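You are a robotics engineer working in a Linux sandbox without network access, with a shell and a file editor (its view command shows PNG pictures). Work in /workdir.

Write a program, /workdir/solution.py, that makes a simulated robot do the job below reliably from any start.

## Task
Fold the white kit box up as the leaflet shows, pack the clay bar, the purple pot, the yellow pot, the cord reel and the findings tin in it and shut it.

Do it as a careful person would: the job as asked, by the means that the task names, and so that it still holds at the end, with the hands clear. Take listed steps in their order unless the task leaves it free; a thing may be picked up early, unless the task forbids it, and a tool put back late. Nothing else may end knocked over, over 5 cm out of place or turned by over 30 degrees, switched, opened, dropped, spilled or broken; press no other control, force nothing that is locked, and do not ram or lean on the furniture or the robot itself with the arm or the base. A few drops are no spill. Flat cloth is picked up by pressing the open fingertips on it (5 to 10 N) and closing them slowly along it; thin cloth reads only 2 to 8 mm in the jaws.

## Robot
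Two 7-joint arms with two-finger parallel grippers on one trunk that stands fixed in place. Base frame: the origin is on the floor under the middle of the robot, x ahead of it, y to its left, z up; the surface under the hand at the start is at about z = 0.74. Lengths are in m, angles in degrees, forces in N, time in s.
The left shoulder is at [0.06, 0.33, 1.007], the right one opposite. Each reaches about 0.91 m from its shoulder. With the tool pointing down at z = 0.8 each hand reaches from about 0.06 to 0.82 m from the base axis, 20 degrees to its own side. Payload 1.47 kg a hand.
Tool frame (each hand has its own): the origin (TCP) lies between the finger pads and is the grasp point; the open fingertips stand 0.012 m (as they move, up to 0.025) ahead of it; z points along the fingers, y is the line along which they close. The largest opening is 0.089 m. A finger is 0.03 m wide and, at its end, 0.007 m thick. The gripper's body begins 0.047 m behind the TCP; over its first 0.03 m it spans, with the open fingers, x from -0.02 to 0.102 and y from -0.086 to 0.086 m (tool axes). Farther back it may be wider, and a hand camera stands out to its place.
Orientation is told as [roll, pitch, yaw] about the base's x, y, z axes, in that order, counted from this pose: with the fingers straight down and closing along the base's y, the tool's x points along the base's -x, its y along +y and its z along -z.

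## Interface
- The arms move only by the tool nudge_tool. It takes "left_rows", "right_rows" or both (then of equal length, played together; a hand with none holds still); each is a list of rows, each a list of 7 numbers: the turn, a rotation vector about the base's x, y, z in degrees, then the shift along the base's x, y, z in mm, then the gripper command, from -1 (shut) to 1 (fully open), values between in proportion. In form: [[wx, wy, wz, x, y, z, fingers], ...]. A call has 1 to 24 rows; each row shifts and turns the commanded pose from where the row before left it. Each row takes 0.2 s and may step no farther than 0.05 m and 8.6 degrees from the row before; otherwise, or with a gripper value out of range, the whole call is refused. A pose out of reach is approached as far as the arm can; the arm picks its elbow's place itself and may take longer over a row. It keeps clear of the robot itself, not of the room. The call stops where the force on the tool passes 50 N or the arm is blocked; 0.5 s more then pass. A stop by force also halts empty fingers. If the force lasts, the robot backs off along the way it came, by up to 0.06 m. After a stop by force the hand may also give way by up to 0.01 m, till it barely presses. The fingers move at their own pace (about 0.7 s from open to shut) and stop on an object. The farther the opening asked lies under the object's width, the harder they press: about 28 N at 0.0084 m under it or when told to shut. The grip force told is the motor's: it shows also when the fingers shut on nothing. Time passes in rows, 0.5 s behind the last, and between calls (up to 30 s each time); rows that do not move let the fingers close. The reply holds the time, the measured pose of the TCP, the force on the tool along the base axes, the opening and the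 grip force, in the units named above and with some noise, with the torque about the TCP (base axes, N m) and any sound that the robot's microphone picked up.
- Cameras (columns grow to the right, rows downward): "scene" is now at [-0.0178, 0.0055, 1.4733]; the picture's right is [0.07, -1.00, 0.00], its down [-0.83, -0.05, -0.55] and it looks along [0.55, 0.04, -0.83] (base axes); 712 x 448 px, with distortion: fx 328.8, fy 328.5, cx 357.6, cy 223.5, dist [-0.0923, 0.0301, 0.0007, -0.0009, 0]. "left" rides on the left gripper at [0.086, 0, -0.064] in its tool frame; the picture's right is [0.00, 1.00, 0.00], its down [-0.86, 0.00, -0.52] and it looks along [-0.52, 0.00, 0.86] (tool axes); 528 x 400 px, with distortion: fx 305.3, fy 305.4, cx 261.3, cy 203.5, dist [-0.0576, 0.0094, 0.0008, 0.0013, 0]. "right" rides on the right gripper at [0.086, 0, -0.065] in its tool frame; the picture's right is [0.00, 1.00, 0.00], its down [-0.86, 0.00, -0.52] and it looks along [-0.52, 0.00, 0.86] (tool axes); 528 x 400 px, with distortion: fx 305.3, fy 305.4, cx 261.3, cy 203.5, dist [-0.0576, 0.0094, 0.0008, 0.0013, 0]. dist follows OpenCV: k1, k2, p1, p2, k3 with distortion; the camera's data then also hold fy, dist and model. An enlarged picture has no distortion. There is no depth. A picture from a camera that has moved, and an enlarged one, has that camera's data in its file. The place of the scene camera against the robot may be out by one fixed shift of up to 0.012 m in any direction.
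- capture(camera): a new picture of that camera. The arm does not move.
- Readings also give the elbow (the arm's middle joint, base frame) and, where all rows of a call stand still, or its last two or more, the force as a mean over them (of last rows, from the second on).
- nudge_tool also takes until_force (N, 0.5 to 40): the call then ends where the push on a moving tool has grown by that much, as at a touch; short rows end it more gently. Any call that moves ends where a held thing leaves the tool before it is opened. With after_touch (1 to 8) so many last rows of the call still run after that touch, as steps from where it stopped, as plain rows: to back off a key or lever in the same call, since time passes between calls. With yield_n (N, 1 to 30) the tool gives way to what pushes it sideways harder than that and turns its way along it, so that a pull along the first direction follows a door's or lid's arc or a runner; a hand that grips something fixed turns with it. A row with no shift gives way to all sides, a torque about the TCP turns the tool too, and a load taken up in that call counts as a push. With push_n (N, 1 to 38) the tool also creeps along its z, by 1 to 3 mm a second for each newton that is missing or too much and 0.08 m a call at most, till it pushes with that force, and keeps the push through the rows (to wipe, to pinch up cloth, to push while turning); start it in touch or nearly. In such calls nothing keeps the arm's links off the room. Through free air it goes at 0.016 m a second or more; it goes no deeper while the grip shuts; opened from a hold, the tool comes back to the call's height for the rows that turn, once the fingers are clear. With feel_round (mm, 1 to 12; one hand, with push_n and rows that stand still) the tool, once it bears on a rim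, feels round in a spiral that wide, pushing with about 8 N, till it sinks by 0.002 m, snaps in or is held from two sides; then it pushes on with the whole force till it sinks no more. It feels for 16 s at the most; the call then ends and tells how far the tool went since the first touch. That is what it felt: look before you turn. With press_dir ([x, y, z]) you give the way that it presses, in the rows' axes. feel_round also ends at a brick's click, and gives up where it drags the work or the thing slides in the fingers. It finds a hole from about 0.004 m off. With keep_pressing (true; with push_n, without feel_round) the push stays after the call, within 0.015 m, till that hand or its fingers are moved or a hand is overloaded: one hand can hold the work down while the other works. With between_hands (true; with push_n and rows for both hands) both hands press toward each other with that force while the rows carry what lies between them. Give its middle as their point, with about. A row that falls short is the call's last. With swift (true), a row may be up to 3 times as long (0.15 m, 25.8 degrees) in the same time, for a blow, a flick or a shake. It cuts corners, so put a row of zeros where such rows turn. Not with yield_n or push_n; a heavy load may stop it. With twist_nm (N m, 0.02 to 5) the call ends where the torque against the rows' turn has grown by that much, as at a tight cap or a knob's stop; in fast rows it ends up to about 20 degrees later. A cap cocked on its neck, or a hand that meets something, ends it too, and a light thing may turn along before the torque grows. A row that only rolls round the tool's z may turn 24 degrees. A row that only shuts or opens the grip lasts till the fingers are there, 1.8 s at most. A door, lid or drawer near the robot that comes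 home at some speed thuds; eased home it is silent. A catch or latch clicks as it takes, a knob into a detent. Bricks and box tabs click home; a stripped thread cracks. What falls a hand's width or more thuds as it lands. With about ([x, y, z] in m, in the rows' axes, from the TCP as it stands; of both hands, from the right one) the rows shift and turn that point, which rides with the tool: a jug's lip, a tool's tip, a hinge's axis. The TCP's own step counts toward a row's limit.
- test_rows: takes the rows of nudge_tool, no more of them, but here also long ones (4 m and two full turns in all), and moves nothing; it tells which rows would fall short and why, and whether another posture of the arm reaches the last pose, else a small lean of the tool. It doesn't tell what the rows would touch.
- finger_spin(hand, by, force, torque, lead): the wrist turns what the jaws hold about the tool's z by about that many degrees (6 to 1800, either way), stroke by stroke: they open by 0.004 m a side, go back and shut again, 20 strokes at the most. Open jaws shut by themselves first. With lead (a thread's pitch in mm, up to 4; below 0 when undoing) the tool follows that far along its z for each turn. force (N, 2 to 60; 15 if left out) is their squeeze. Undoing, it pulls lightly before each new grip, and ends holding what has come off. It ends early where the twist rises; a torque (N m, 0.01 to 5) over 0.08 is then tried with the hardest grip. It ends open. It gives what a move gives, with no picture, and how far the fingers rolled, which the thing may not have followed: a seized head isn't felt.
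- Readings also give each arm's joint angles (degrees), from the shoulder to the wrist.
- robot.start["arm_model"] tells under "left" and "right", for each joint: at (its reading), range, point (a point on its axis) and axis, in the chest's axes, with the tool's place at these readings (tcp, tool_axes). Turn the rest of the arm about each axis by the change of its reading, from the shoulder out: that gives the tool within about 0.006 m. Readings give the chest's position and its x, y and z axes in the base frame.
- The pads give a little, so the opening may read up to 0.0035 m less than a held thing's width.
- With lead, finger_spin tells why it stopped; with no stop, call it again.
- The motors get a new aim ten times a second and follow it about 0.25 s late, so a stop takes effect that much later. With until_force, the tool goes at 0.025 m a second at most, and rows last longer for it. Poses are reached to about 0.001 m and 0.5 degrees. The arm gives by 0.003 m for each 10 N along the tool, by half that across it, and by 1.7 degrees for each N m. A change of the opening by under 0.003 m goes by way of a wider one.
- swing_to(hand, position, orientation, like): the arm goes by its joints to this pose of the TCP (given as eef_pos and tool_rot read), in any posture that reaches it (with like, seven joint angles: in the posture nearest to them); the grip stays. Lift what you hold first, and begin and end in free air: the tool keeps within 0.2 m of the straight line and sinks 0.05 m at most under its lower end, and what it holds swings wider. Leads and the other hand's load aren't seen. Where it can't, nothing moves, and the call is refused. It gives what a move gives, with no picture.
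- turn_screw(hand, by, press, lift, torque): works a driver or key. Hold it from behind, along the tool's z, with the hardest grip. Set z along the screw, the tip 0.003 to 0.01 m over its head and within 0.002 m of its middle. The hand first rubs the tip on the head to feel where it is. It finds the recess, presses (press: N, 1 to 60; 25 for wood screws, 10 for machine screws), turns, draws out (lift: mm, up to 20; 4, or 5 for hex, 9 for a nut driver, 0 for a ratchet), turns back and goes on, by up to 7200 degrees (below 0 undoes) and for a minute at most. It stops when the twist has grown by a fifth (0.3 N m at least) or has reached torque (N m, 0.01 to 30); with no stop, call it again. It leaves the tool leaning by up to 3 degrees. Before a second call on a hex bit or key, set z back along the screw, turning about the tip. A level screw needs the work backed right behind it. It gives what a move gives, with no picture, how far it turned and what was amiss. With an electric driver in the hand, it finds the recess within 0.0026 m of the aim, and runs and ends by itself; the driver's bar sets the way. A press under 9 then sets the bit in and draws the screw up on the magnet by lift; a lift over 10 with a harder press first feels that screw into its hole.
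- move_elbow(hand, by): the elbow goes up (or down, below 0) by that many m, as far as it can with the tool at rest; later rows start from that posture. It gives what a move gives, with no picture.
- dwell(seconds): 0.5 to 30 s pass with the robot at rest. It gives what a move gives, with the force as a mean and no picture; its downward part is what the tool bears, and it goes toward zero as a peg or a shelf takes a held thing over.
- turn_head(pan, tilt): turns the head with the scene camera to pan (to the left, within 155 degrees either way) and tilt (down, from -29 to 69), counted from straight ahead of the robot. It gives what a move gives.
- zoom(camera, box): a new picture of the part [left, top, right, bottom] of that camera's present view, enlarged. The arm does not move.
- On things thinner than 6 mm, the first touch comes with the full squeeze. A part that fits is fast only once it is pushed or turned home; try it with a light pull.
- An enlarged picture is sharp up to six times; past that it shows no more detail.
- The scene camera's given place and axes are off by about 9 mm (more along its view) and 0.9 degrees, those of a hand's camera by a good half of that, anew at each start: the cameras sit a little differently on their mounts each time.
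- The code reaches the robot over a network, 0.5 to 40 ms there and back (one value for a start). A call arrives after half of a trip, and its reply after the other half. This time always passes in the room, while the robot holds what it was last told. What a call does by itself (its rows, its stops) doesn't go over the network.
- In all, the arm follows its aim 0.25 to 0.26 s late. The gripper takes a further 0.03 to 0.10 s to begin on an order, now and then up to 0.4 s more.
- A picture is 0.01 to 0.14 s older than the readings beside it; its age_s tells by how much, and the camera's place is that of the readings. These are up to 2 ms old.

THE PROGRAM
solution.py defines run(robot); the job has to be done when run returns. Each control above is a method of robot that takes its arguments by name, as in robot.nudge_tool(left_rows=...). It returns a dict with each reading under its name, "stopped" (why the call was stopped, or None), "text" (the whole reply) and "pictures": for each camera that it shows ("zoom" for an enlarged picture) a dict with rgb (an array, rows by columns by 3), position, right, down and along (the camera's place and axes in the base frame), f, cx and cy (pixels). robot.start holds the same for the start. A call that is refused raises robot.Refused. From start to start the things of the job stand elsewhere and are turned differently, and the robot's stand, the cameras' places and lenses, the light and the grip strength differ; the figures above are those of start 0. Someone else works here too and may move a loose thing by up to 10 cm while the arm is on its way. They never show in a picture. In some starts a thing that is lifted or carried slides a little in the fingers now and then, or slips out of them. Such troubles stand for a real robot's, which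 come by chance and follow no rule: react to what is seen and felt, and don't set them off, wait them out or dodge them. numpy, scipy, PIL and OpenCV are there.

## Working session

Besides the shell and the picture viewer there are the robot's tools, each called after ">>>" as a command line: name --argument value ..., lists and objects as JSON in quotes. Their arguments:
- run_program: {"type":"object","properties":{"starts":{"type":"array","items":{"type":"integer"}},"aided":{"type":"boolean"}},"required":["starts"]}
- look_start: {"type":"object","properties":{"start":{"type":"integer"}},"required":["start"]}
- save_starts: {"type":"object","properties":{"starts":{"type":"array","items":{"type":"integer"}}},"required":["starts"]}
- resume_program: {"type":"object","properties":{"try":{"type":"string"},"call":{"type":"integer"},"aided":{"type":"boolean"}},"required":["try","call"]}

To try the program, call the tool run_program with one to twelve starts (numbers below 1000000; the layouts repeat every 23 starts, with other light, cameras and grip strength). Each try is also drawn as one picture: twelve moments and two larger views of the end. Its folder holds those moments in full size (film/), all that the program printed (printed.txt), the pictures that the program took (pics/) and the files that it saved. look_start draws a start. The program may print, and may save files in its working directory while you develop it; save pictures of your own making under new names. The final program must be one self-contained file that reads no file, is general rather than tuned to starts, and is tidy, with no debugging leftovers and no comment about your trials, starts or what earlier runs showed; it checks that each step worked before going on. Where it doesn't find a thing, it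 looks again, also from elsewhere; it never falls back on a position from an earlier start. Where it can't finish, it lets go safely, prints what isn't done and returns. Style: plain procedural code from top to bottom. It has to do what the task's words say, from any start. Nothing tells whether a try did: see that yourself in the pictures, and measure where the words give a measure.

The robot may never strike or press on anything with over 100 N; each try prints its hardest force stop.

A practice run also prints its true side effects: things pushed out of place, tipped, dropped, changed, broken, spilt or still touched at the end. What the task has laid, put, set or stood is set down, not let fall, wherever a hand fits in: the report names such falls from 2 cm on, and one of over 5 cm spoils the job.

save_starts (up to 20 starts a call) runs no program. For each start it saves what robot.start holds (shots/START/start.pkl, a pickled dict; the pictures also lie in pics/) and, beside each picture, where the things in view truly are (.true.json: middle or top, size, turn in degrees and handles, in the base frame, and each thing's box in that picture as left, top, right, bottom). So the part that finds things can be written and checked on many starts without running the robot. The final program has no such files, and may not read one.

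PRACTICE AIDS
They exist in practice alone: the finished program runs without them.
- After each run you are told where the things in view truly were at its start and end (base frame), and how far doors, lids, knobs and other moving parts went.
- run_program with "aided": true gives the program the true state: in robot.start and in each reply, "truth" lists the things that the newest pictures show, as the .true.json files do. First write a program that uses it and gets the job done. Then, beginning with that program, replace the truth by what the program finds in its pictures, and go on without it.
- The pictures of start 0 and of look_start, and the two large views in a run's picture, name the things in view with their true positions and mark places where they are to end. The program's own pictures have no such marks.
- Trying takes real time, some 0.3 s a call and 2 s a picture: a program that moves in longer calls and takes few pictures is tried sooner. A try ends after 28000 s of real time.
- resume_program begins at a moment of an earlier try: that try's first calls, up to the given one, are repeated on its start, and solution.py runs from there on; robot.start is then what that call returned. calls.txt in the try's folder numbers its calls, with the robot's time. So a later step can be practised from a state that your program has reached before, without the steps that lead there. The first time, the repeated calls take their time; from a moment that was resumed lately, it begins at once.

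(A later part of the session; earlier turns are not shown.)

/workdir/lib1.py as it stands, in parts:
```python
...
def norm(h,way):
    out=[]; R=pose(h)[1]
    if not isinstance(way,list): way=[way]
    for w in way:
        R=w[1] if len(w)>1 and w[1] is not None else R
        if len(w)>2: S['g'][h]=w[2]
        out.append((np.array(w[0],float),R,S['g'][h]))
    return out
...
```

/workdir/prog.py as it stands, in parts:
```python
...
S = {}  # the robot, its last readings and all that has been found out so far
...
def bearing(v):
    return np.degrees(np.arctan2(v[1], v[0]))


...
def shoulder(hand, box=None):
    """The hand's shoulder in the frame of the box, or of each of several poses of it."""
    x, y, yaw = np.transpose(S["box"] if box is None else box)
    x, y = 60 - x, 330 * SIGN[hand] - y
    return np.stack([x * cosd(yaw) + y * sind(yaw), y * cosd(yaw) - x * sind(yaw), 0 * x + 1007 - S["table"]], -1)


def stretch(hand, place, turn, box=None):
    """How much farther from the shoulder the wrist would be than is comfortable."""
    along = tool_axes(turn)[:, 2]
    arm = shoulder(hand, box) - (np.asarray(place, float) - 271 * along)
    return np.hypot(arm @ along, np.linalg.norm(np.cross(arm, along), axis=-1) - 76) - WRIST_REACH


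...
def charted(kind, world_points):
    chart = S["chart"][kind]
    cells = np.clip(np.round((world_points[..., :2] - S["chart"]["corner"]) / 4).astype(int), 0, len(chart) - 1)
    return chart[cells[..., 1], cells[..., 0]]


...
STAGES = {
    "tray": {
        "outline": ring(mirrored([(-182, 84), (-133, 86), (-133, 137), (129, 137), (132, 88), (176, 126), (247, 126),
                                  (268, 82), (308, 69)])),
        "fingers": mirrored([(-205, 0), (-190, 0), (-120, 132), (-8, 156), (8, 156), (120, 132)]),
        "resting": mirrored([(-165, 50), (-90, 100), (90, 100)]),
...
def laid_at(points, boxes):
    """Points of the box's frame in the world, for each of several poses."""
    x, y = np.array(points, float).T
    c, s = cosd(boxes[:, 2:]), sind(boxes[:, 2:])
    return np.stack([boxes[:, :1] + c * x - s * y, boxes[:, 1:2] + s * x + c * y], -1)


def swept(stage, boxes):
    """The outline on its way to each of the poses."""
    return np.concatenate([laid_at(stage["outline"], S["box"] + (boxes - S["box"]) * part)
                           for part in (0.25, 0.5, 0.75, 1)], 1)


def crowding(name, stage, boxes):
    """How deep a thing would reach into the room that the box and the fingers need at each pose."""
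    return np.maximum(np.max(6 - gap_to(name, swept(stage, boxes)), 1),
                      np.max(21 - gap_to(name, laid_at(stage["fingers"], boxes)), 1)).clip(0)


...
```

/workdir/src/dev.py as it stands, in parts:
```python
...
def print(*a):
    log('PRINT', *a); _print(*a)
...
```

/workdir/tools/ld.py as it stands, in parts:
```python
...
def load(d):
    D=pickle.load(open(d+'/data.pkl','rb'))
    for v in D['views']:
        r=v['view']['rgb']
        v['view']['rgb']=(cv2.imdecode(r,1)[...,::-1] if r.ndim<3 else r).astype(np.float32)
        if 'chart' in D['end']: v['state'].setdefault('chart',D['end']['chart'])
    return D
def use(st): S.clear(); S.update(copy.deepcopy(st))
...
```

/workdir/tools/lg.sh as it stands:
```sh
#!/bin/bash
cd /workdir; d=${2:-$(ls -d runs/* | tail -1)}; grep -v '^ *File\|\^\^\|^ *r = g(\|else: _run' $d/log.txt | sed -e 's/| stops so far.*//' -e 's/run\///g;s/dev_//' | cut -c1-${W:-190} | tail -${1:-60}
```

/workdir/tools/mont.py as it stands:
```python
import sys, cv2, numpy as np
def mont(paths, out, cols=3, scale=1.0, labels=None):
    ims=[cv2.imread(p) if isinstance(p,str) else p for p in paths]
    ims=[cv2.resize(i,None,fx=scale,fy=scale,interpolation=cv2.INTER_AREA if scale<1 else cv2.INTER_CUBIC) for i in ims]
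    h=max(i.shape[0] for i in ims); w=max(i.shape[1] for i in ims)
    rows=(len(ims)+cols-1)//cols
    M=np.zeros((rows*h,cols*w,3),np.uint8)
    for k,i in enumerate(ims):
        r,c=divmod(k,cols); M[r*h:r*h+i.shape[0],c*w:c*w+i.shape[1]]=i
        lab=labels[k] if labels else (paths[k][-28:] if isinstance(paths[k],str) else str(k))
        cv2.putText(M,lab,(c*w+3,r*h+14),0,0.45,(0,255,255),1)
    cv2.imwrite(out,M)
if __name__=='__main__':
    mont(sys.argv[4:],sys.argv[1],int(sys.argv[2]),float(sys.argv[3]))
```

>>> run_program --starts '[91,23,24,25,26]' --aided true

```text
start 91: the program ran to its end; ended at 315 s after 149 calls; force stops 0; side effects: none; picture: runs/085_start91/film.png
truly, at the start (base frame, m): white kit box middle [0.534, -0.288, 0.741], turned -80.0 degrees; clay bar middle [0.487, -0.502, 0.751], turned 112.0 degrees; white kit box inside top [0.535, -0.287, 0.743], turned -80.0 degrees; purple pot middle [0.569, -0.507, 0.752], turned -101.0 degrees; yellow pot middle [0.738, -0.496, 0.752], turned -105.0 degrees; cord reel middle [0.409, -0.516, 0.752], turned -180.0 degrees; findings tin middle [0.308, -0.424, 0.75], turned 94.0 degrees; white kit box left side middle [0.514, -0.176, 0.741], turned to 0.0 degrees (shut 90.0, open 0.0); white kit box left front ear middle [0.413, -0.193, 0.741], turned to -0.0 degrees (shut 90.0, open 0.0); white kit box left back ear middle [0.614, -0.159, 0.741], turned to 0.0 degrees (shut 90.0, open 0.0); white kit box right front ear middle [0.452, -0.417, 0.741], turned to -0.0 degrees (shut 90.0, open 0.0); leaflet middle [0.543, -0.665, 0.873], turned -179.0 degrees; white kit box front wall middle [0.434, -0.305, 0.741], turned to -0.0 degrees (shut 90.0, open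 0.0); white kit box wall top middle [0.406, -0.309, 0.741], turned to -0.0 degrees (shut 90.0, open 0.0); white kit box inner wall middle [0.379, -0.314, 0.741], turned to 0.0 degrees (shut 90.0, open 0.0); white kit box left lid wing middle [0.714, -0.152, 0.741], turned to 0.0 degrees (shut 90.0, open 0.0)
truly, at the end (base frame, m): white kit box middle [0.494, -0.257, 0.742], turned -24.0 degrees; clay bar middle [0.487, -0.502, 0.751], turned 112.0 degrees; white kit box inside top [0.495, -0.256, 0.743], turned -24.0 degrees; purple pot middle [0.569, -0.507, 0.752], turned -101.0 degrees; yellow pot middle [0.738, -0.496, 0.752], turned -105.0 degrees; cord reel middle [0.409, -0.516, 0.752], turned -180.0 degrees; findings tin middle [0.308, -0.424, 0.75], turned 94.0 degrees; white kit box right front ear middle [0.528, -0.355, 0.775], turned to 85.7 degrees (shut 90.0, open 0.0); white kit box right side middle [0.584, -0.298, 0.764], turned to 67.2 degrees (shut 90.0, open 0.0); white kit box right back ear middle [0.592, -0.218, 0.775], turned to 84.8 degrees (shut 90.0, open 0.0); white kit box left side middle [0.407, -0.218, 0.765], turned to 73.8 degrees (shut 90.0, open 0.0); white kit box front wall middle [0.453, -0.35, 0.742], turned to 0.0 degrees (shut 90.0, open 0.0); white kit box left front ear middle [0.365, -0.311, 0.765], turned to 0.0 degrees (shut 90.0, open 0.0); white kit box wall top middle [0.441, -0.375, 0.742], turned to -0.0 degrees (shut 90.0, open 0.0); white kit box back wall middle [0.536, -0.165, 0.742], turned to 0.1 degrees (shut 90.0, open 0.0); white kit box inner wall middle [0.43, -0.4, 0.742], turned to -0.0 degrees (shut 90.0, open 0.0)
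truly, parts that move: white kit box left side turns from 90 (shut) to 0 (open) degrees: 0 at the start, 0 to 127.2 on the way, 73.8 at the end; white kit box left front ear turns from 90 (shut) to 0 (open) degrees: -0 at the start, -0 to -0 on the way, 0 at the end; white kit box left back ear turns from 90 (shut) to 0 (open) degrees: 0 at the start, 0 to 0 on the way, 0 at the end; white kit box right front ear turns from 90 (shut) to 0 (open) degrees: -0 at the start, -0 to 160.5 on the way, 85.7 at the end; white kit box front wall turns from 90 (shut) to 0 (open) degrees: -0 at the start, -0 to -0 on the way, 0 at the end; white kit box wall top turns from 90 (shut) to 0 (open) degrees: -0 at the start, -0 to -0 on the way, -0 at the end; white kit box inner wall turns from 90 (shut) to 0 (open) degrees: 0 at the start, 0 to 0 on the way, -0 at the end; white kit box left lid wing turns from 90 (shut) to 0 (open) degrees: 0 at the start, 0 to 0 on the way, 0 at the end
Trouble in fold_ears: a place was out of reach
Trouble in fold_ears: a place was out of reach
Trouble in fold_ears: a place was out of reach
Trouble in fold_ears: a place was out of reach
Trouble in fold_ears: a place was out of reach
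Not done: fold the left ears in, fold the front up, lock the front over the ears, bring the lid into reach, fold the flap, fold the right wing, fold the left wing, raise the back and the lid, pack the clay bar, pack the purple pot, pack the yellow pot, pack the cord reel, pack the findings tin, shut the lid.

start 23: the program ran to its end; ended at 957 s after 432 calls; force stops 1, the hardest at 50 N; side effects: none; picture: runs/085_start23/film.png
truly, at the start (base frame, m): white kit box middle [0.538, 0.069, 0.741], turned -96.0 degrees; clay bar middle [0.565, -0.179, 0.751], turned 156.0 degrees; white kit box inside top [0.539, 0.068, 0.743], turned -96.0 degrees; purple pot middle [0.65, -0.195, 0.752], turned 101.0 degrees; yellow pot middle [0.857, -0.227, 0.752], turned -34.0 degrees; cord reel middle [0.394, -0.128, 0.752], turned -37.0 degrees; findings tin middle [0.308, -0.121, 0.75], turned 87.0 degrees; white kit box front wall middle [0.437, 0.079, 0.741], turned to -0.0 degrees (shut 90.0, open 0.0); leaflet middle [0.58, -0.363, 0.873], turned 180.0 degrees; white kit box wall top middle [0.409, 0.082, 0.741], turned to -0.0 degrees (shut 90.0, open 0.0); white kit box inner wall middle [0.382, 0.085, 0.741], turned to 0.0 degrees (shut 90.0, open 0.0); white kit box right front ear middle [0.424, -0.033, 0.741], turned to -0.0 degrees (shut 90.0, open 0.0); white kit box left front ear middle [0.448, 0.192, 0.741], turned to -0.0 degrees (shut 90.0, open 0.0); white kit box right side middle [0.525, -0.045, 0.741], turned to 0.0 degrees (shut 90.0, open 0.0); white kit box left side middle [0.55, 0.182, 0.741], turned to 0.0 degrees (shut 90.0, open 0.0); white kit box back wall middle [0.638, 0.058, 0.741], turned to -0.0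 degrees (shut 90.0, open 0.0)
truly, at the end (base frame, m): white kit box middle [0.407, 0.061, 0.741], turned -88.0 degrees; white kit box inside top [0.409, 0.061, 0.743], turned -88.0 degrees; purple pot middle [0.419, 0.096, 0.755], turned 87.0 degrees; yellow pot middle [0.418, 0.023, 0.755], turned -46.0 degrees; cord reel middle [0.37, 0.096, 0.755], turned -62.0 degrees; findings tin middle [0.372, 0.022, 0.753], turned 146.0 degrees; white kit box left side middle [0.404, 0.15, 0.766], turned to 89.7 degrees (shut 90.0, open 0.0); white kit box left lid wing middle [0.409, 0.144, 0.768], turned to 93.7 degrees (shut 90.0, open 0.0); white kit box right side middle [0.41, -0.028, 0.766], turned to 89.7 degrees (shut 90.0, open 0.0); white kit box right lid wing middle [0.415, -0.024, 0.768], turned to 89.9 degrees (shut 90.0, open 0.0); white kit box left front ear middle [0.331, 0.118, 0.766], turned to 89.6 degrees (shut 90.0, open 0.0); white kit box right back ear middle [0.483, 0.002, 0.766], turned to 89.5 degrees (shut 90.0, open 0.0); white kit box left back ear middle [0.478, 0.125, 0.766], turned to 89.5 degrees (shut 90.0, open 0.0); leaflet middle [0.58, -0.363, 0.873], turned 180.0 degrees; white kit box lid middle [0.414, 0.061, 0.787], turned to 95.0 degrees (shut 90.0, open 0.0); white kit box wall top middle [0.333, 0.058, 0.791], turned to 86.8 degrees (shut 90.0, open 0.0)
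truly, parts that move: white kit box front wall turns from 90 (shut) to 0 (open) degrees: -0 at the start, -0.1 to 90.6 on the way, 89.4 at the end; white kit box wall top turns from 90 (shut) to 0 (open) degrees: -0 at the start, -0 to 89.4 on the way, 86.8 at the end; white kit box inner wall turns from 90 (shut) to 0 (open) degrees: 0 at the start, 0 to 110.2 on the way, 92.4 at the end; white kit box right front ear turns from 90 (shut) to 0 (open) degrees: -0 at the start, -0 to 160.8 on the way, 89.6 at the end; white kit box left front ear turns from 90 (shut) to 0 (open) degrees: -0 at the start, -0 to 165.8 on the way, 89.6 at the end; white kit box right side turns from 90 (shut) to 0 (open) degrees: 0 at the start, 0 to 124.6 on the way, 89.7 at the end; white kit box left side turns from 90 (shut) to 0 (open) degrees: 0 at the start, 0 to 129.8 on the way, 89.7 at the end; white kit box back wall turns from 90 (shut) to 0 (open) degrees: -0 at the start, -0.1 to 90.5 on the way, 87.6 at the end
Trouble in fold_side: stopped in row 3 (left hand): the force on the tool passed its limit at 50 N (the readings are from after the stop); the commanded pose is now the measured one
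The box is folded, packed and shut.

start 24: the program ran to its end; ended at 947 s after 429 calls; force stops 0; side effects: none; picture: runs/085_start24/film.png
truly, at the start (base frame, m): white kit box middle [0.452, 0.022, 0.741], turned -93.0 degrees; clay bar middle [0.616, -0.189, 0.751], turned 156.0 degrees; white kit box inside top [0.453, 0.022, 0.743], turned -93.0 degrees; purple pot middle [0.814, -0.068, 0.752], turned 102.0 degrees; yellow pot middle [0.819, -0.151, 0.752], turned -52.0 degrees; cord reel middle [0.519, -0.214, 0.752], turned 44.0 degrees; findings tin middle [0.431, -0.196, 0.75], turned 174.0 degrees; white kit box right front ear middle [0.343, -0.086, 0.741], turned to -0.0 degrees (shut 90.0, open 0.0); white kit box right side middle [0.446, -0.091, 0.741], turned to 0.0 degrees (shut 90.0, open 0.0); white kit box left front ear middle [0.355, 0.141, 0.741], turned to -0.0 degrees (shut 90.0, open 0.0); white kit box front wall middle [0.35, 0.028, 0.741], turned to -0.0 degrees (shut 90.0, open 0.0); white kit box wall top middle [0.323, 0.029, 0.741], turned to -0.0 degrees (shut 90.0, open 0.0); white kit box left side middle [0.457, 0.136, 0.741], turned to 0.0 degrees (shut 90.0, open 0.0); white kit box inner wall middle [0.295, 0.03, 0.741], turned to 0.0 degrees (shut 90.0, open 0.0); white kit box right back ear middle [0.546, -0.096, 0.741], turned to 0.0 degrees (shut 90.0, open 0.0); leaflet middle [0.61, -0.358, 0.873], turned -180.0 degrees
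truly, at the end (base frame, m): white kit box middle [0.422, -0.013, 0.741], turned -82.0 degrees; leaflet middle [0.61, -0.358, 0.873], turned -180.0 degrees; white kit box left side middle [0.409, 0.075, 0.766], turned to 89.7 degrees (shut 90.0, open 0.0); white kit box left lid wing middle [0.414, 0.069, 0.768], turned to 95.1 degrees (shut 90.0, open 0.0); white kit box left back ear middle [0.485, 0.059, 0.766], turned to 89.5 degrees (shut 90.0, open 0.0); white kit box right side middle [0.435, -0.101, 0.766], turned to 89.7 degrees (shut 90.0, open 0.0); white kit box right lid wing middle [0.439, -0.096, 0.768], turned to 90.3 degrees (shut 90.0, open 0.0); white kit box left front ear middle [0.34, 0.035, 0.766], turned to 89.6 degrees (shut 90.0, open 0.0); white kit box lid middle [0.429, -0.012, 0.787], turned to 95.0 degrees (shut 90.0, open 0.0); white kit box right back ear middle [0.504, -0.063, 0.766], turned to 89.5 degrees (shut 90.0, open 0.0); white kit box back wall middle [0.499, -0.002, 0.766], turned to 87.6 degrees (shut 90.0, open 0.0); white kit box wall top middle [0.349, -0.024, 0.791], turned to 86.7 degrees (shut 90.0, open 0.0); white kit box inner wall middle [0.353, -0.023, 0.767], turned to 92.4 degrees (shut 90.0, open 0.0); white kit box lid flap middle [0.357, -0.023, 0.764], turned to 84.7 degrees (shut 90.0, open 0.0); white kit box front wall middle [0.346, -0.025, 0.766], turned to 89.4 degrees (shut 90.0, open 0.0)
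truly, parts that move: white kit box right front ear turns from 90 (shut) to 0 (open) degrees: -0 at the start, -0 to 162.4 on the way, 89.6 at the end; white kit box right side turns from 90 (shut) to 0 (open) degrees: 0 at the start, 0 to 129.7 on the way, 89.7 at the end; white kit box left front ear turns from 90 (shut) to 0 (open) degrees: -0 at the start, -0 to 160.2 on the way, 89.6 at the end; white kit box front wall turns from 90 (shut) to 0 (open) degrees: -0 at the start, -0.1 to 90.6 on the way, 89.4 at the end; white kit box wall top turns from 90 (shut) to 0 (open) degrees: -0 at the start, -0 to 89.2 on the way, 86.7 at the end; white kit box left side turns from 90 (shut) to 0 (open) degrees: 0 at the start, 0 to 122.9 on the way, 89.7 at the end; white kit box inner wall turns from 90 (shut) to 0 (open) degrees: 0 at the start, 0 to 110.5 on the way, 92.4 at the end; white kit box right back ear turns from 90 (shut) to 0 (open) degrees: 0 at the start, 0 to 166 on the way, 89.5 at the end
Trouble in pack: the findings tin has moved
The box is folded, packed and shut.

start 25: the program ran to its end; ended at 922 s after 425 calls; force stops 0; side effects: none; picture: runs/085_start25/film.png
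truly, at the start (base frame, m): white kit box middle [0.459, 0.03, 0.741], turned -57.0 degrees; clay bar middle [0.633, -0.172, 0.751], turned -10.0 degrees; white kit box inside top [0.461, 0.031, 0.743], turned -57.0 degrees; purple pot middle [0.819, -0.191, 0.752], turned 174.0 degrees; yellow pot middle [0.68, -0.056, 0.752], turned 133.0 degrees; cord reel middle [0.533, -0.176, 0.752], turned -156.0 degrees; findings tin middle [0.334, -0.176, 0.75], turned -101.0 degrees; leaflet middle [0.607, -0.358, 0.873], turned -178.0 degrees; white kit box left side middle [0.398, 0.126, 0.741], turned to 0.0 degrees (shut 90.0, open 0.0); white kit box left back ear middle [0.483, 0.18, 0.741], turned to 0.0 degrees (shut 90.0, open 0.0); white kit box back wall middle [0.545, 0.084, 0.741], turned to -0.0 degrees (shut 90.0, open 0.0); white kit box left front ear middle [0.312, 0.07, 0.741], turned to -0.0 degrees (shut 90.0, open 0.0); white kit box left lid wing middle [0.572, 0.225, 0.741], turned to 0.0 degrees (shut 90.0, open 0.0); white kit box front wall middle [0.374, -0.025, 0.741], turned to -0.0 degrees (shut 90.0, open 0.0); white kit box lid middle [0.625, 0.136, 0.741], turned to -0.0 degrees (shut 90.0, open 0.0); white kit box right front ear middle [0.434, -0.121, 0.741], turned to -0.0 degrees (shut 90.0, open 0.0)
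truly, at the end (base frame, m): white kit box middle [0.381, 0.034, 0.741], turned -75.0 degrees; clay bar middle [0.429, 0.048, 0.754], turned -75.0 degrees; white kit box inside top [0.382, 0.035, 0.743], turned -75.0 degrees; purple pot middle [0.382, 0.073, 0.755], turned -162.0 degrees; yellow pot middle [0.404, 0.003, 0.755], turned 144.0 degrees; findings tin middle [0.358, -0.009, 0.753], turned -30.0 degrees; white kit box left side middle [0.357, 0.12, 0.766], turned to 89.7 degrees (shut 90.0, open 0.0); white kit box left lid wing middle [0.364, 0.116, 0.768], turned to 93.6 degrees (shut 90.0, open 0.0); leaflet middle [0.607, -0.358, 0.873], turned -178.0 degrees; white kit box left back ear middle [0.436, 0.113, 0.766], turned to 89.5 degrees (shut 90.0, open 0.0); white kit box right side middle [0.404, -0.052, 0.766], turned to 89.7 degrees (shut 90.0, open 0.0); white kit box right lid wing middle [0.407, -0.046, 0.768], turned to 91.1 degrees (shut 90.0, open 0.0); white kit box left front ear middle [0.294, 0.073, 0.766], turned to 89.6 degrees (shut 90.0, open 0.0); white kit box lid middle [0.387, 0.036, 0.787], turned to 95.0 degrees (shut 90.0, open 0.0); white kit box right back ear middle [0.468, -0.006, 0.766], turned to 89.5 degrees (shut 90.0, open 0.0); white kit box back wall middle [0.456, 0.055, 0.766], turned to 87.6 degrees (shut 90.0, open 0.0)
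truly, parts that move: white kit box left side turns from 90 (shut) to 0 (open) degrees: 0 at the start, 0 to 123.2 on the way, 89.7 at the end; white kit box left back ear turns from 90 (shut) to 0 (open) degrees: 0 at the start, 0 to 162 on the way, 89.5 at the end; white kit box back wall turns from 90 (shut) to 0 (open) degrees: -0 at the start, -0.1 to 90.5 on the way, 87.6 at the end; white kit box left front ear turns from 90 (shut) to 0 (open) degrees: -0 at the start, -0 to 163.2 on the way, 89.6 at the end; white kit box left lid wing turns from 90 (shut) to 0 (open) degrees: 0 at the start, 0 to 162.8 on the way, 93.6 at the end; white kit box front wall turns from 90 (shut) to 0 (open) degrees: -0 at the start, -0.1 to 90.6 on the way, 89.4 at the end; white kit box lid turns from 90 (shut) to 0 (open) degrees: -0 at the start, -5.3 to 95.1 on the way, 95 at the end; white kit box right front ear turns from 90 (shut) to 0 (open) degrees: -0 at the start, -0 to 162 on the way, 89.6 at the end
The box is folded, packed and shut.

start 26: the program ran to its end; ended at 941 s after 414 calls; force stops 1, the hardest at 50 N; side effects: none; picture: runs/085_start26/film.png
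truly, at the start (base frame, m): white kit box middle [0.494, 0.012, 0.741], turned -86.0 degrees; clay bar middle [0.628, -0.18, 0.751], turned -149.0 degrees; white kit box inside top [0.495, 0.012, 0.743], turned -86.0 degrees; purple pot middle [0.813, -0.183, 0.752], turned 108.0 degrees; yellow pot middle [0.73, -0.157, 0.752], turned -8.0 degrees; cord reel middle [0.353, -0.133, 0.752], turned 16.0 degrees; findings tin middle [0.482, -0.179, 0.75], turned -47.0 degrees; leaflet middle [0.532, -0.338, 0.873], turned 178.0 degrees; white kit box left side middle [0.485, 0.126, 0.741], turned to -0.0 degrees (shut 90.0, open 0.0); white kit box front wall middle [0.393, 0.005, 0.741], turned to -0.0 degrees (shut 90.0, open 0.0); white kit box left front ear middle [0.383, 0.118, 0.741], turned to -0.0 degrees (shut 90.0, open 0.0); white kit box wall top middle [0.365, 0.002, 0.741], turned to -0.0 degrees (shut 90.0, open 0.0); white kit box inner wall middle [0.337, 0.0, 0.741], turned to 0.0 degrees (shut 90.0, open 0.0); white kit box back wall middle [0.595, 0.02, 0.741], turned to -0.0 degrees (shut 90.0, open 0.0); white kit box left back ear middle [0.585, 0.133, 0.741], turned to 0.0 degrees (shut 90.0, open 0.0); white kit box right side middle [0.502, -0.101, 0.741], turned to -0.0 degrees (shut 90.0, open 0.0)
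truly, at the end (base frame, m): white kit box middle [0.416, -0.011, 0.741], turned -81.0 degrees; clay bar middle [0.467, -0.007, 0.754], turned -81.0 degrees; purple pot middle [0.423, 0.026, 0.755], turned 108.0 degrees; yellow pot middle [0.432, -0.046, 0.755], turned -9.0 degrees; cord reel middle [0.374, 0.016, 0.755], turned 111.0 degrees; findings tin middle [0.386, -0.052, 0.753], turned -116.0 degrees; leaflet middle [0.532, -0.338, 0.873], turned 178.0 degrees; white kit box left side middle [0.402, 0.077, 0.766], turned to 89.7 degrees (shut 90.0, open 0.0); white kit box left lid wing middle [0.408, 0.072, 0.768], turned to 94.6 degrees (shut 90.0, open 0.0); white kit box left back ear middle [0.479, 0.061, 0.766], turned to 89.5 degrees (shut 90.0, open 0.0); white kit box right side middle [0.43, -0.099, 0.766], turned to 89.7 degrees (shut 90.0, open 0.0); white kit box right lid wing middle [0.434, -0.093, 0.768], turned to 90.7 degrees (shut 90.0, open 0.0); white kit box left front ear middle [0.334, 0.037, 0.766], turned to 89.6 degrees (shut 90.0, open 0.0); white kit box lid middle [0.423, -0.01, 0.787], turned to 95.0 degrees (shut 90.0, open 0.0); white kit box right back ear middle [0.498, -0.06, 0.766], turned to 89.5 degrees (shut 90.0, open 0.0); white kit box back wall middle [0.492, 0.001, 0.766], turned to 87.6 degrees (shut 90.0, open 0.0)
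truly, parts that move: white kit box left side turns from 90 (shut) to 0 (open) degrees: -0 at the start, -0 to 128.5 on the way, 89.7 at the end; white kit box front wall turns from 90 (shut) to 0 (open) degrees: -0 at the start, -0.1 to 90.6 on the way, 89.4 at the end; white kit box left front ear turns from 90 (shut) to 0 (open) degrees: -0 at the start, -0 to 164.3 on the way, 89.6 at the end; white kit box wall top turns from 90 (shut) to 0 (open) degrees: -0 at the start, -0 to 89.4 on the way, 87.3 at the end; white kit box inner wall turns from 90 (shut) to 0 (open) degrees: 0 at the start, 0 to 110.5 on the way, 91.9 at the end; white kit box back wall turns from 90 (shut) to 0 (open) degrees: -0 at the start, -0.1 to 90.5 on the way, 87.6 at the end; white kit box left back ear turns from 90 (shut) to 0 (open) degrees: 0 at the start, 0 to 160.2 on the way, 89.5 at the end; white kit box right side turns from 90 (shut) to 0 (open) degrees: -0 at the start, -0 to 127.2 on the way, 89.7 at the end
Trouble in fold_ears: stopped in row 4 (left hand): the force on the tool passed its limit at 50 N (the readings are from after the stop); the commanded pose is now the measured one
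The box is folded, packed and shut.
```

```bash
cd /workdir; W=260 tools/lg.sh 3000 runs/085_start91 | grep -v '^ spot\|^ see_thing\|search_box' | sed -n '/>> place_box/,$p' | head -90
```

```text
>> place_box tray at call 72
 best_pose [538.8 -291.2 9.9] -> [488.8 -251.2 65.9] stuck []
79 [167] slide_box/travel/move: L[0.9 108.7 67.9] f[-0.6 -0.5 1.1] w40 
 fit_box 0.99 err[0.7 -0.2 -0.1]
81 [169] place_box/slide_box/move: L[-0.8 95.2 23.4] f[-0.2 0.6 0.4] w40 
82 [170] place_box/slide_box/shift: L[-1. 94.8 20.3] f[-0.5 -0.2 0.4] w3 
83 [173] place_box/slide_box/move: L[-120.8 100. 20.3] f[0.3 -0.1 -0.3] w3 off[-42 48 56 0] 
84 [174] place_box/slide_box/shift: L[-0.7 94.7 22.2] f[0.5 0.3 0.1] w40 off[0 0 0 0] 
85 [175] place_box/slide_box/shift: L[-0.7 111.3 79.4] f[-0.1 0.2 -0.8] w40 
86 [176] stand_by/travel/move: L[-0.4 111.5 110.6] f[-0.2 0.5 -0.9] w40 
87 [177] stand_by/travel/right_the_elbow: L[-0.6 110.9 110.8] f[0. -0.5 -0.6] w40 
88 [180] stand_by/travel/move: L[214.8 -10.7 169.2] f[0.3 0.3 0.2] 
 fit_box 0.99 err[0.3 -0.5 0. ]
>> fold_side right at call 89
90 [184] hold_down/travel/move: L[-47.2 54.7 16.8] f[-0.4 0.4 1. ] 
91 [186] hold_down/touch_down/shift: L[-45. 53.8 3.5] f[0.8 -0.1 0.7] STOP touch
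92 [189] pin/hold_down/shift: L[-46.8 51.4 3. ] f[6.6 7.4 24.2] off[-1 -1 0 0] 
 fit_box 0.97 err[0.8 -0.8 0.1]
94 [192] lift_edge/travel/move: (l[5 7 24]) R[-44.3 -149.4 9. ] f[-0.5 -0.6 0.1] off[1 0 0 0] 
95 [194] <genexpr>/lift_edge/shift: (l[5 7 24]) R[-44.6 -147.6 0.6] f[-0.1 -0.8 -0.7] STOP touch
96 [195] <genexpr>/lift_edge/shift: (l[5 7 24]) R[-44.6 -148.1 0.3] f[-1.2 -0.1 3.2] 
97 [197] <genexpr>/lift_edge/shift: (l[6 8 25]) R[-45.5 -142.5 2.8] f[1.2 -13.6 0.2] RS3 
98 [198] <genexpr>/lift_edge/shift: (l[5 7 24]) R[-45.6 -142.2 4.3] f[0.9 -13.9 0.3] 
99 [199] start_crease/<genexpr>/lift_edge: (l[5 7 23]) R[-45.8 -133.9 27.6] f[-0.4 -11.9 2.7] RS34 off[-1 1 0 0] 
100 [200] start_crease/<genexpr>/lift_edge: (l[5 7 24]) R[-45.7 -115.3 43.8] f[-2.1 -8. 6.9] RS64 
101 [202] <genexpr>/lift_edge/move: (l[4 6 24]) R[-44. -149. 52.8] f[0. 0.4 0.3] RS29 
102 [206] fold_side/push_over/move: (l[1 -2 32]) R[-45.1 -88.6 28.8] f[0.2 -3.3 0. ] RS113 ELBOW-348 J[-12.2, 19.8, 12.2] | the left wrist leant on something, up to 18 N
103 [215] fold_side/push_over/pause: L[-45.4 54. 2.9] f[2.4 -2.5 27.9] R[-46.1 -88.9 28.6] f[0.1 -2.6 1.2] | the left wrist leant on something, up to 21 N
104 [217] fold_side/push_over/move: (l[4 7 25]) R[-44.5 -127.9 73. ] f[0.1 -0.2 0. ] RS67 ELBOW-378 J[-25.8, 22.8, 25.8] | the right wrist leant on something, up to 24 N
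105 [219] fold_side/let_go/shift: L[-42.2 56.6 58.7] f[-1. -0.4 0.7] 
106 [220] stand_by/travel/move: L[-43.1 57.6 109.5] f[0.2 0.8 -0.5] 
107 [221] stand_by/travel/right_the_elbow: L[-43.6 57.3 109.6] f[-0.3 -0.7 -0.5] 
108 [224] stand_by/travel/move: L[214.4 -12.5 169.9] f[-0.4 -0.3 0.4] 
109 [225] stand_by/travel/move: R[-44.5 -128.2 111.2] f[0.3 0.5 0.3] ELBOW-371 J[-26.5, 19.0, 26.9] 
110 [226] stand_by/travel/right_the_elbow: R[-44.2 -128.6 111.1] f[-0.4 0.1 0.4] 
111 [229] stand_by/travel/move: R[-251.9 -66. 171.1] f[0.6 -0.6 -0.5] 
 fit_box 0.99 err[-0.1 -0.3 0. ]
 measure_fold right side 66 fit0.19 true None
>> fold_ears right at call 112
113 [234] hold_down/travel/move: L[0.1 59.4 17.1] f[-1. 0.5 0.1] 
114 [236] hold_down/touch_down/shift: L[0.2 59.2 3.6] f[0.7 -0.1 1.5] STOP touch
115 [239] pin/hold_down/shift: L[-1.9 56.4 2.9] f[6. 7.4 24.2] off[-1 -2 0 0] 
 fit_box 0.98 err[0.6 -0.8 0.1]
117 [242] fold_ears/travel/move: (l[6 6 24]) R[-119.5 -131.2 9.7] f[-0. 0.3 -1.4] off[0 0 0 0] ELBOW-379 J[-15.3, 34.7, 4.4] 
118 [248] attempt/fold_ears/move: (l[4 7 24]) R[-40. -62.9 24.1] f[-0.7 -0.1 -1.4] RF151 RS61 ELBOW-348 J[-9.1, 26.5, 8.4] 
119 [248] attempt/fold_ears/move: (l[5 6 26]) R[-36.3 -72.9 24.3] f[-1.2 0.7 0.2] RF160 RS56 ELBOW-353 J[-8.9, 28.2, 8.3] 
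120 [250] attempt/fold_ears/pause: L[-0.9 58.2 2.7] f[4.9 7.1 24.1] 
121 [251] attempt/fold_ears/move: (l[5 6 25]) R[-45.3 -69.4 80.4] f[-0.2 0.5 0.2] RF86 ELBOW-349 J[-10.0, 21.5, 8.6] 
122 [254] fold_ears/travel/move: (l[4 6 25]) R[120.9 -132.6 10.4] f[-0.3 -0.3 -0.2] 
123 [259] attempt/fold_ears/move: (l[4 5 25]) R[39. -61.2 23.6] f[-0.9 0.9 0.3] RB149 RS61 
124 [260] attempt/fold_ears/move: (l[4 5 25]) R[35.7 -71.6 23.1] f[0.2 0.2 -0.4] RB159 RS56 
125 [261] attempt/fold_ears/pause: L[-1.4 57.4 2.8] f[3. 4.5 24.2] 
126 [263] attempt/fold_ears/move: (l[3 4 24]) R[45.3 -70.4 79.8] f[0.5 -0.2 -0.6] RB85 
127 [265] fold_ears/travel/move: (l[2 5 25]) R[-1.1 -140.7 14.9] f[-0.1 -0.3 0.3] 
128 [267] attempt/fold_ears/move: (l[3 5 24]) R[-0.4 -103.6 24.2] f[0.2 -5.2 -2.8] RS92 
129 [271] attempt/fold_ears/pause: L[-1.6 57.1 2.8] f[3.7 4.2 23.7] R[-0.5 -103.5 24.3] f[-0.6 -5.2 -0.8] 
130 [272] attempt/fold_ears/move: (l[3 4 24]) R[0.9 -136.8 80.2] f[0.1 0.1 0.5] RS67 
131 [274] fold_ears/let_go/shift: L[2.3 61.7 58.3] f[-0.3 -0.3 0.2] 
132 [277] stand_by/travel/move: L[214. -13.4 172.1] f[-0. -0.2 0.5] 
133 [280] stand_by/travel/move: R[-252.7 -65.8 169.6] f[-0.4 -0.4 0.2] 
 fit_box 0.97 err[-0.3 0.2 0.1]
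 measure_fold right side 66 fit0.18 true None
 measure_fold right front ear 86 fit0.19 true None
 measure_fold right back ear 84 fit0.17 true 84.8
>> fold_ears left at call 134
135 [286] hold_down/travel/move: R[1.6 -61.2 16.7] f[0.6 0.8 -0.5] 
136 [289] hold_down/touch_down/shift: R[0.8 -61.1 3.3] f[-0.4 -0.1 0.4] STOP touch
137 [291] pin/hold_down/shift: R[1.6 -62.3 2.7] f[-5.2 7.6 24.5] off[1 -1 0 0] 
 fit_box 0.99 err[0.5 -0.5 0.1]
139 [293] fold_ears/travel/move: L[36.4 64.6 126.8] f[-0.4 0.4 0.3] (r[-5 9 26]) | left hand out of reach, approached as far as the arm can: row 8 (row 8: the arm would meet the other arm; short by 0.028 m and 5.0 degrees)
PRINT Trouble in fold_ears: a place was out of reach
140 [294] recover/back_off/shift: L[37.1 64.1 128.5] f[0. -0.1 -0.4] (r[-5 9 26]) | left hand out of reach, approached as far as the arm can: row 1 (row 1: the arm would meet the other arm; short by 0.007 m and 0.0 degrees)
PRINT Trouble in fold_ears: a place was out of reach
141 [295] recover/back_off/shift: L[36.8 63.6 128.8] f[-0.3 -0.1 -0.5] (r[-5 7 26]) | left hand out of reach, approached as far as the arm can: row 1 (row 1: the arm would meet the other arm; short by 0.01 m and 0.0 degrees)
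PRINT Trouble in fold_ears: a place was out of reach
142 [295] recover/back_off/shift: L[36.9 63.7 128.8] f[0. 0.2 0.3] (r[-4 7 25]) | left hand out of reach, approached as far as the arm can: row 1 (row 1: the arm would meet the other arm; short by 0.01 m and 0.0 degrees)
PRINT Trouble in fold_ears: a place was out of reach
143 [296] recover/back_off/shift: L[37. 64.2 130.2] f[-1. 0.2 0.1] (r[-4 6 25]) | left hand out of reach, approached as far as the arm can: row 1 (row 1: the arm would meet the other arm; short by 0.009 m and 0.0 degrees)
PRINT Trouble in fold_ears: a place was out of reach
>> back_off at call 143
144 [297] attempt/back_off/shift: R[-0.7 -59.2 9.2] f[0.1 0.3 -0.4] 
145 [303] attempt/back_off/shift: R[-0.4 -59.1 150.7] f[0.7 0.3 0.2] 
146 [309] park/cross_to/move: L[509.7 173.7 331.7] f[0.3 0.5 -0.6] 
147 [310] park/cross_to/move: L[530.8 179.5 340. ] f[-0.2 0.5 0.4] 
148 [311] park_both/park/right_the_elbow: L[530.5 179.5 339.9] f[0.6 0.1 -0.2] 
149 [314] park/cross_to/move: R[-18.3 -64.4 340.4] f[-0.2 -0.3 -0.3] 
PRINT Not done: fold the left ears in, fold the front up, lock the front over the ears, bring the lid into reach, fold the flap, fold the right wing, fold the left wing, raise the back and the lid, pack the clay bar, pack the purple pot, pack the yellow pot, p
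END real 565 elbow -379.40000000000003
FINAL LS74 LF0 LB0 RF86 FW0 WT-0 IW-0 LW0 RS67 RB85 BW0 LID-0 RW0 FL-0
```

```bash
cd /workdir; for s in 23 26; do W=220 tools/lg.sh 3000 runs/085_start$s | grep -v '^ spot\|^ see_thing\|search_box' | grep -B14 -A8 'PRINT Trouble'; echo; done
```

```text
78 [157] slide_box/travel/move: L[-0.3 105.1 66.2] f[0. -0.2 0.5] w40 
 fit_box 0.99 err[1.5 -0.9 -0.4]
80 [159] place_box/slide_box/move: L[-0.8 91.8 22.8] f[-0.5 0.5 0. ] w40 
81 [160] place_box/slide_box/shift: L[-1.1 91.4 21.1] f[0.2 0. -0.5] w3 off[-1 -2 0 0] 
82 [161] place_box/slide_box/move: L[-12.4 91.9 21.3] f[-0. 0.3 0.3] w3 off[0 -1 8 0] 
83 [162] place_box/slide_box/shift: L[0.6 93.2 23.2] f[0.4 -0.1 0.2] w40 off[0 -1 0 0] 
84 [164] place_box/slide_box/shift: L[-0.3 106.8 80.1] f[0.3 -0.4 -0.8] w40 
85 [164] stand_by/travel/move: L[-1.1 108.6 111.4] f[0.3 0.3 -0.3] w40 
86 [166] stand_by/travel/move: L[-17.7 211.5 169.7] f[-0. -0.2 -0.8] 
 fit_box 0.99 err[0.7 -0.7 -0.5]
>> fold_side right at call 87
88 [169] hold_down/travel/move: L[-48.9 54.3 16.3] f[0.4 0.5 0.9] off[-1 1 0 0] 
89 [172] hold_down/touch_down/shift: L[-46.9 56. 3.7] f[0.7 1.1 0.8] STOP touch
90 [173] pin/hold_down/shift: L[-45.2 55.7 3.6] f[-1.3 0.5 0.7] STOP stopped in row 3 (left hand): the force on the tool passed its limit at 50 N (the readings are from after the stop); the commanded pose is now the meas
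PRINT Trouble in fold_side: stopped in row 3 (left hand): the force on the tool passed its limit at 50 N (the readings are from after the stop); the commanded pose is now the measured one
91 [174] recover/back_off/shift: L[-43.7 55. 22.4] f[-0.2 0. 0.2] 
92 [180] recover/back_off/shift: L[-43.6 56.4 149.9] f[-0.5 0.4 0.1] 
93 [183] park/cross_to/move: L[7.3 231.2 342. ] f[0.6 -0.5 0.2] 
94 [187] park/cross_to/move: R[-7. -369.1 338.9] f[0.3 0.2 0.3] 
 fit_box 0.99 err[1. -0.6 -0.4]
 measure_fold right side -1 fit0.22 true 0.1
96 [192] hold_down/travel/move: L[-46.8 56.5 16.7] f[0.9 -0.2 0.1] 
97 [194] hold_down/touch_down/shift: L[-43.8 55.9 3.8] f[0.8 1.1 0. ] STOP touch

95 [181] start_crease/<genexpr>/lift_edge: (l[-5 6 22]) R[-44.4 -116. 43.2] f[-2.7 -9.6 9.2] RS63 
96 [182] <genexpr>/lift_edge/move: (l[-6 7 24]) R[-45.7 -151.8 54.8] f[0.2 -0.3 0.5] RS28 
97 [186] fold_side/push_over/move: (l[-6 6 23]) R[-44.1 -81.5 23.6] f[-0.2 -3.1 2.2] RS126 
98 [195] fold_side/push_over/pause: L[-43. 54.5 2.7] f[-4.8 5. 24.1] R[-44. -81.2 23.3] f[0.8 -2.7 0.9] 
99 [197] fold_side/push_over/move: (l[-5 6 24]) R[-46.9 -135.4 78.1] f[-0. -1. 0.1] RS75 
100 [198] fold_side/let_go/shift: L[-45.6 55.5 64.9] f[0.7 -0.7 0.3] 
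101 [201] stand_by/travel/move: L[24.3 214.5 170.8] f[0.6 0.3 0.3] 
102 [203] stand_by/travel/move: R[-27.6 -214. 169.1] f[-0.8 0.1 -0.9] 
 fit_box 0.97 err[-0.6 -1.1 -0.5]
 measure_fold right side 74 fit0.20 true 74.6
>> fold_ears right at call 103
104 [207] hold_down/travel/move: L[5.1 58.1 16.3] f[-0.3 -0.2 0.9] 
105 [210] hold_down/touch_down/shift: L[1.7 59.1 3. ] f[0.1 0.3 0.7] STOP touch
106 [211] pin/hold_down/shift: L[3.9 57.3 3.2] f[-0.3 0.2 0.5] off[2 -1 1 0] STOP stopped in row 4 (left hand): the force on the tool passed its limit at 50 N (the readings are from after the stop); the commanded pose is
PRINT Trouble in fold_ears: stopped in row 4 (left hand): the force on the tool passed its limit at 50 N (the readings are from after the stop); the commanded pose is now the measured one
107 [212] recover/back_off/shift: L[5.1 56.8 23.2] f[0.2 -0.2 -0.2] 
108 [218] recover/back_off/shift: L[4.1 57.7 148.3] f[0.2 -0.8 0.7] 
109 [221] park/cross_to/move: L[78.8 278.6 339.9] f[0.2 0.4 0.1] 
110 [225] park/cross_to/move: R[-10.4 -313.6 338.4] f[1.2 -0.6 -0.3] 
111 [226] park_both/park/right_the_elbow: R[-10.4 -313.3 338.3] f[0.2 0.2 0.7] 
 fit_box 0.98 err[-0.1 -0.4 -0.5]
 measure_fold right side 74 fit0.19 true 74.5
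113 [231] hold_down/travel/move: L[-0.7 61.6 16.1] f[-0.4 -0.2 -2.3] off[0 0 1 0] 
```

```bash
cd /workdir; cat tools/ld.py; ls runs/085_start91/film
```

```text
import sys,pickle,json,time,glob,copy
sys.path.insert(0,'/workdir/tools')
from mont import mont
exec(open('/workdir/prog.py').read())
np.set_printoptions(precision=1, suppress=True, linewidth=200)
TN = {'left side':'left side','right side':'right side','left front ear':'left front ear','right front ear':'right front ear','left back ear':'left back ear','right back ear':'right back ear','front wall':'front','wall top':'rim','inner wall':'inner','back wall':'back','lid':'lid','lid flap':'flap','left lid wing':'left wing','right lid wing':'right wing'}
def load(d):
    D=pickle.load(open(d+'/data.pkl','rb'))
    for v in D['views']:
        r=v['view']['rgb']
        v['view']['rgb']=(cv2.imdecode(r,1)[...,::-1] if r.ndim<3 else r).astype(np.float32)
        if 'chart' in D['end']: v['state'].setdefault('chart',D['end']['chart'])
    return D
def use(st): S.clear(); S.update(copy.deepcopy(st))
def overlay(v,box=None,names=None,k=1.5,folds=None):
    box=S['box'] if box is None else box
    im=cv2.resize(v['rgb'].astype(np.uint8)[:,:,::-1],None,fx=k,fy=k,interpolation=cv2.INTER_CUBIC)
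    m=card_edges(v,names or PANELS,box,folds or S['folds'])
    for p in project(v,to_world(m[:,0],box)): cv2.circle(im,tuple((((p+.5)*k-.5)*16).astype(int).tolist()),12,(0,0,255),-1,cv2.LINE_AA,4)
    return im
def tbox(T):
    b=T['white kit box']; return np.array([b['centre'][0]*1000,b['centre'][1]*1000,wrapped(b['yaw']+90)])
00_0s.png
01_21s.png
02_36s.png
03_60s.png
04_97s.png
05_105s.png
06_121s.png
07_144s.png
08_177s.png
09_215s.png
10_274s.png
11_315s.png
```

View /workdir/runs/085_start91/film.png

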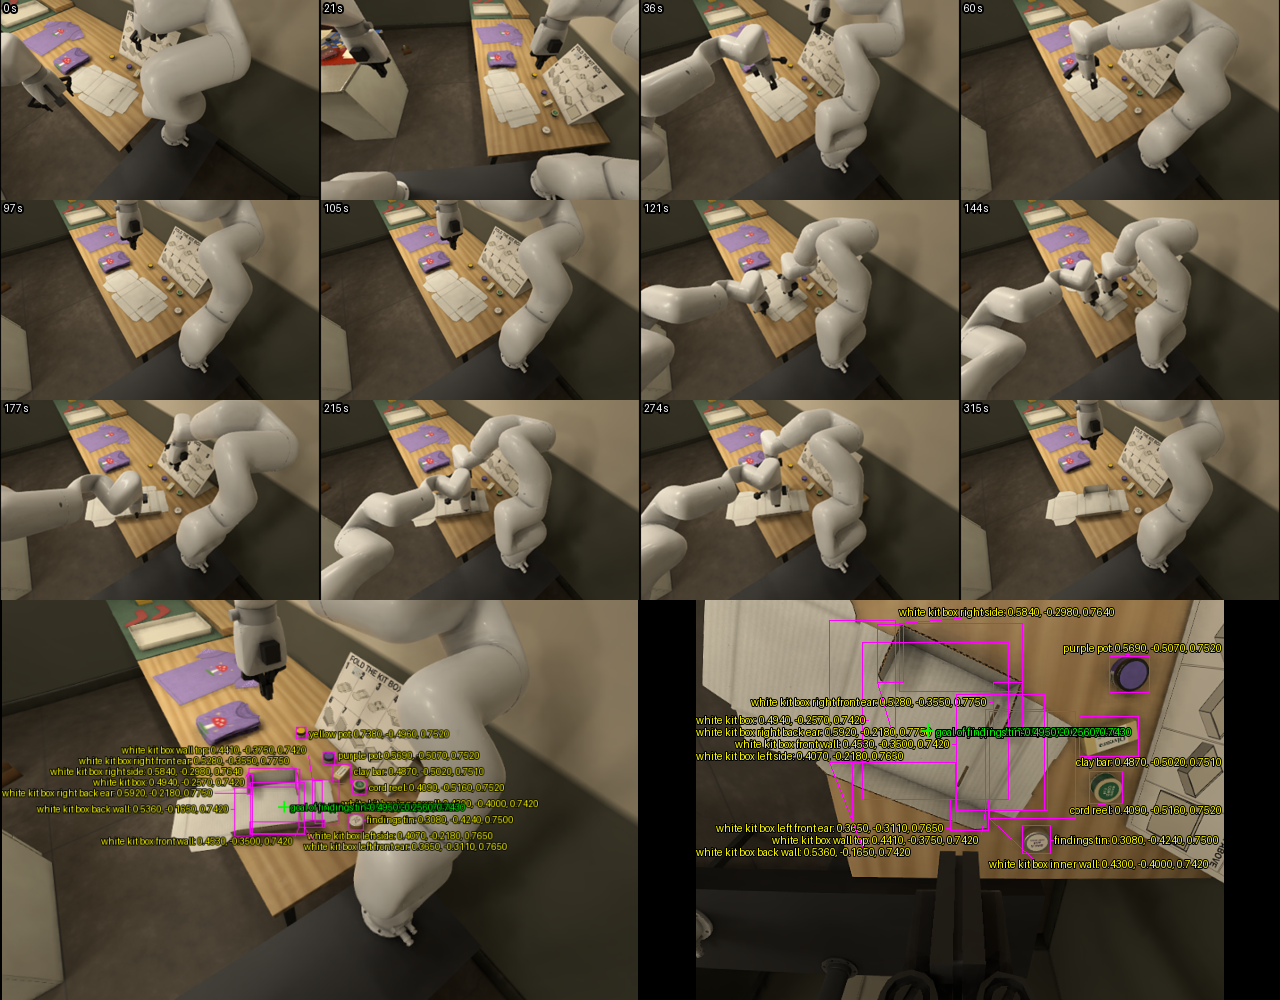

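```bash
cd /workdir; cat > /tmp/t1.py <<'EOF'
exec(open('/workdir/tools/ld.py').read())
def terms(stage, b, movable):
    boxes=np.array([b],float)
    t={}
    t['move']=0.04 * np.linalg.norm((boxes - S["box"]) * (1, 1, 2), axis=1)
    t['yaw']=1.5 * (bearing(boxes.T).clip(max=0) - boxes[:, 2]).clip(0) + 0.8 * (boxes[:, 2] - 22).clip(0)
    t['wrist']=(240 - np.linalg.norm((shoulder("right", boxes) - stage["wrist"])[:, :2], axis=1)).clip(0)
    t['ledge']=3 * np.max(14 - charted("ledge", laid_at(stage["resting"], boxes)), 1).clip(0)
    for i,ways in enumerate(stage["needs"]): t['n%d'%i]=np.min([stretch(*way, boxes) for way in ways], 0).clip(0)
    t['room']=10 * np.max(15 - charted("room", swept(stage, boxes)), 1).clip(0)
    t['fing']=3 * np.max(45 - charted("room", laid_at(stage["fingers"], boxes)), 1).clip(0)
    for name in movable:
        depth = crowding(name, stage, boxes); t[name[:4]]=np.minimum(3 * depth, 25 + 0.2 * depth)
    return f"{b} sum {sum(v[0] for v in t.values()):.0f} "+' '.join(f"{k}{v[0]:.0f}" for k,v in t.items() if v[0]>0.5)
for d in ('runs/085_start91','runs/084_start68'):
    D=load(d); k=[n for n,st in D['marks'].items() if st['folds']['left side']>50 and st['stage'] is None][0]
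    use(D['marks'][k]); S['chart']=D['end']['chart']; print(d,S['box'])
    mv=list(S['things'])
    for b in [(489,-251,66),(479,-231,46),(479,-231,30),(499,-231,22),(509,-231,10),(499,-221,22),(489,-231,22),(469,-231,22),(489,-231,34)]:
        print(terms(STAGES['tray'],b,mv))
    ch=S['chart']; im=np.stack([np.clip(ch['ledge']+128,0,255),np.clip(ch['room']*3,0,255),np.clip(ch['ledge']*255,0,255)],-1).astype(np.uint8)
    im=cv2.resize(im,None,fx=2,fy=2,interpolation=cv2.INTER_NEAREST)
    for b,c in ((S['box'],(255,255,255)),((489,-251,66),(0,0,0)),((489,-231,22),(0,255,0))):
        P=laid_at(STAGES['tray']['outline'],np.array([b],float))[0]
        cv2.polylines(im,[np.int32((P-ch['corner'])/2)],True,c,1)
    cv2.imwrite('/tmp/ch_%s.png'%d[-2:],np.rot90(im[::-1]).copy())
a=np.hstack([cv2.imread('/tmp/ch_91.png'),cv2.imread('/tmp/ch_68.png')]); cv2.imwrite('/tmp/ch.png',a)
EOF
python3 /tmp/t1.py
```

```text
runs/085_start91 [ 538.8 -291.2    9.9]
(489, -251, 66) sum 40 move5 yaw35
(479, -231, 46) sum 75 move4 yaw19 fing51
(479, -231, 30) sum 89 move4 yaw6 wrist55 n09 n114
(499, -231, 22) sum 143 move3 wrist56 n040 n138 room6
(509, -231, 10) sum 193 move3 wrist55 n071 n158 room6
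(499, -221, 22) sum 146 move3 wrist56 n034 n131 room22
(489, -231, 22) sum 133 move3 wrist66 n033 n131
(469, -231, 22) sum 126 move4 wrist86 n019 n118
(489, -231, 34) sum 69 move4 yaw10 wrist32 n08 n116
runs/084_start68 [ 538.9 -291.1    9.7]
(489, -251, 66) sum 70 move5 yaw35 room30
(479, -231, 46) sum 24 move4 yaw19
(479, -231, 30) sum 89 move4 yaw6 wrist55 n09 n114
(499, -231, 22) sum 159 move3 wrist56 n040 n138 room22
(509, -231, 10) sum 209 move3 wrist55 n071 n158 room22
(499, -221, 22) sum 154 move3 wrist56 n034 n131 room30
(489, -231, 22) sum 133 move3 wrist66 n033 n131
(469, -231, 22) sum 126 move4 wrist86 n019 n118
(489, -231, 34) sum 69 move4 yaw10 wrist32 n08 n116
```

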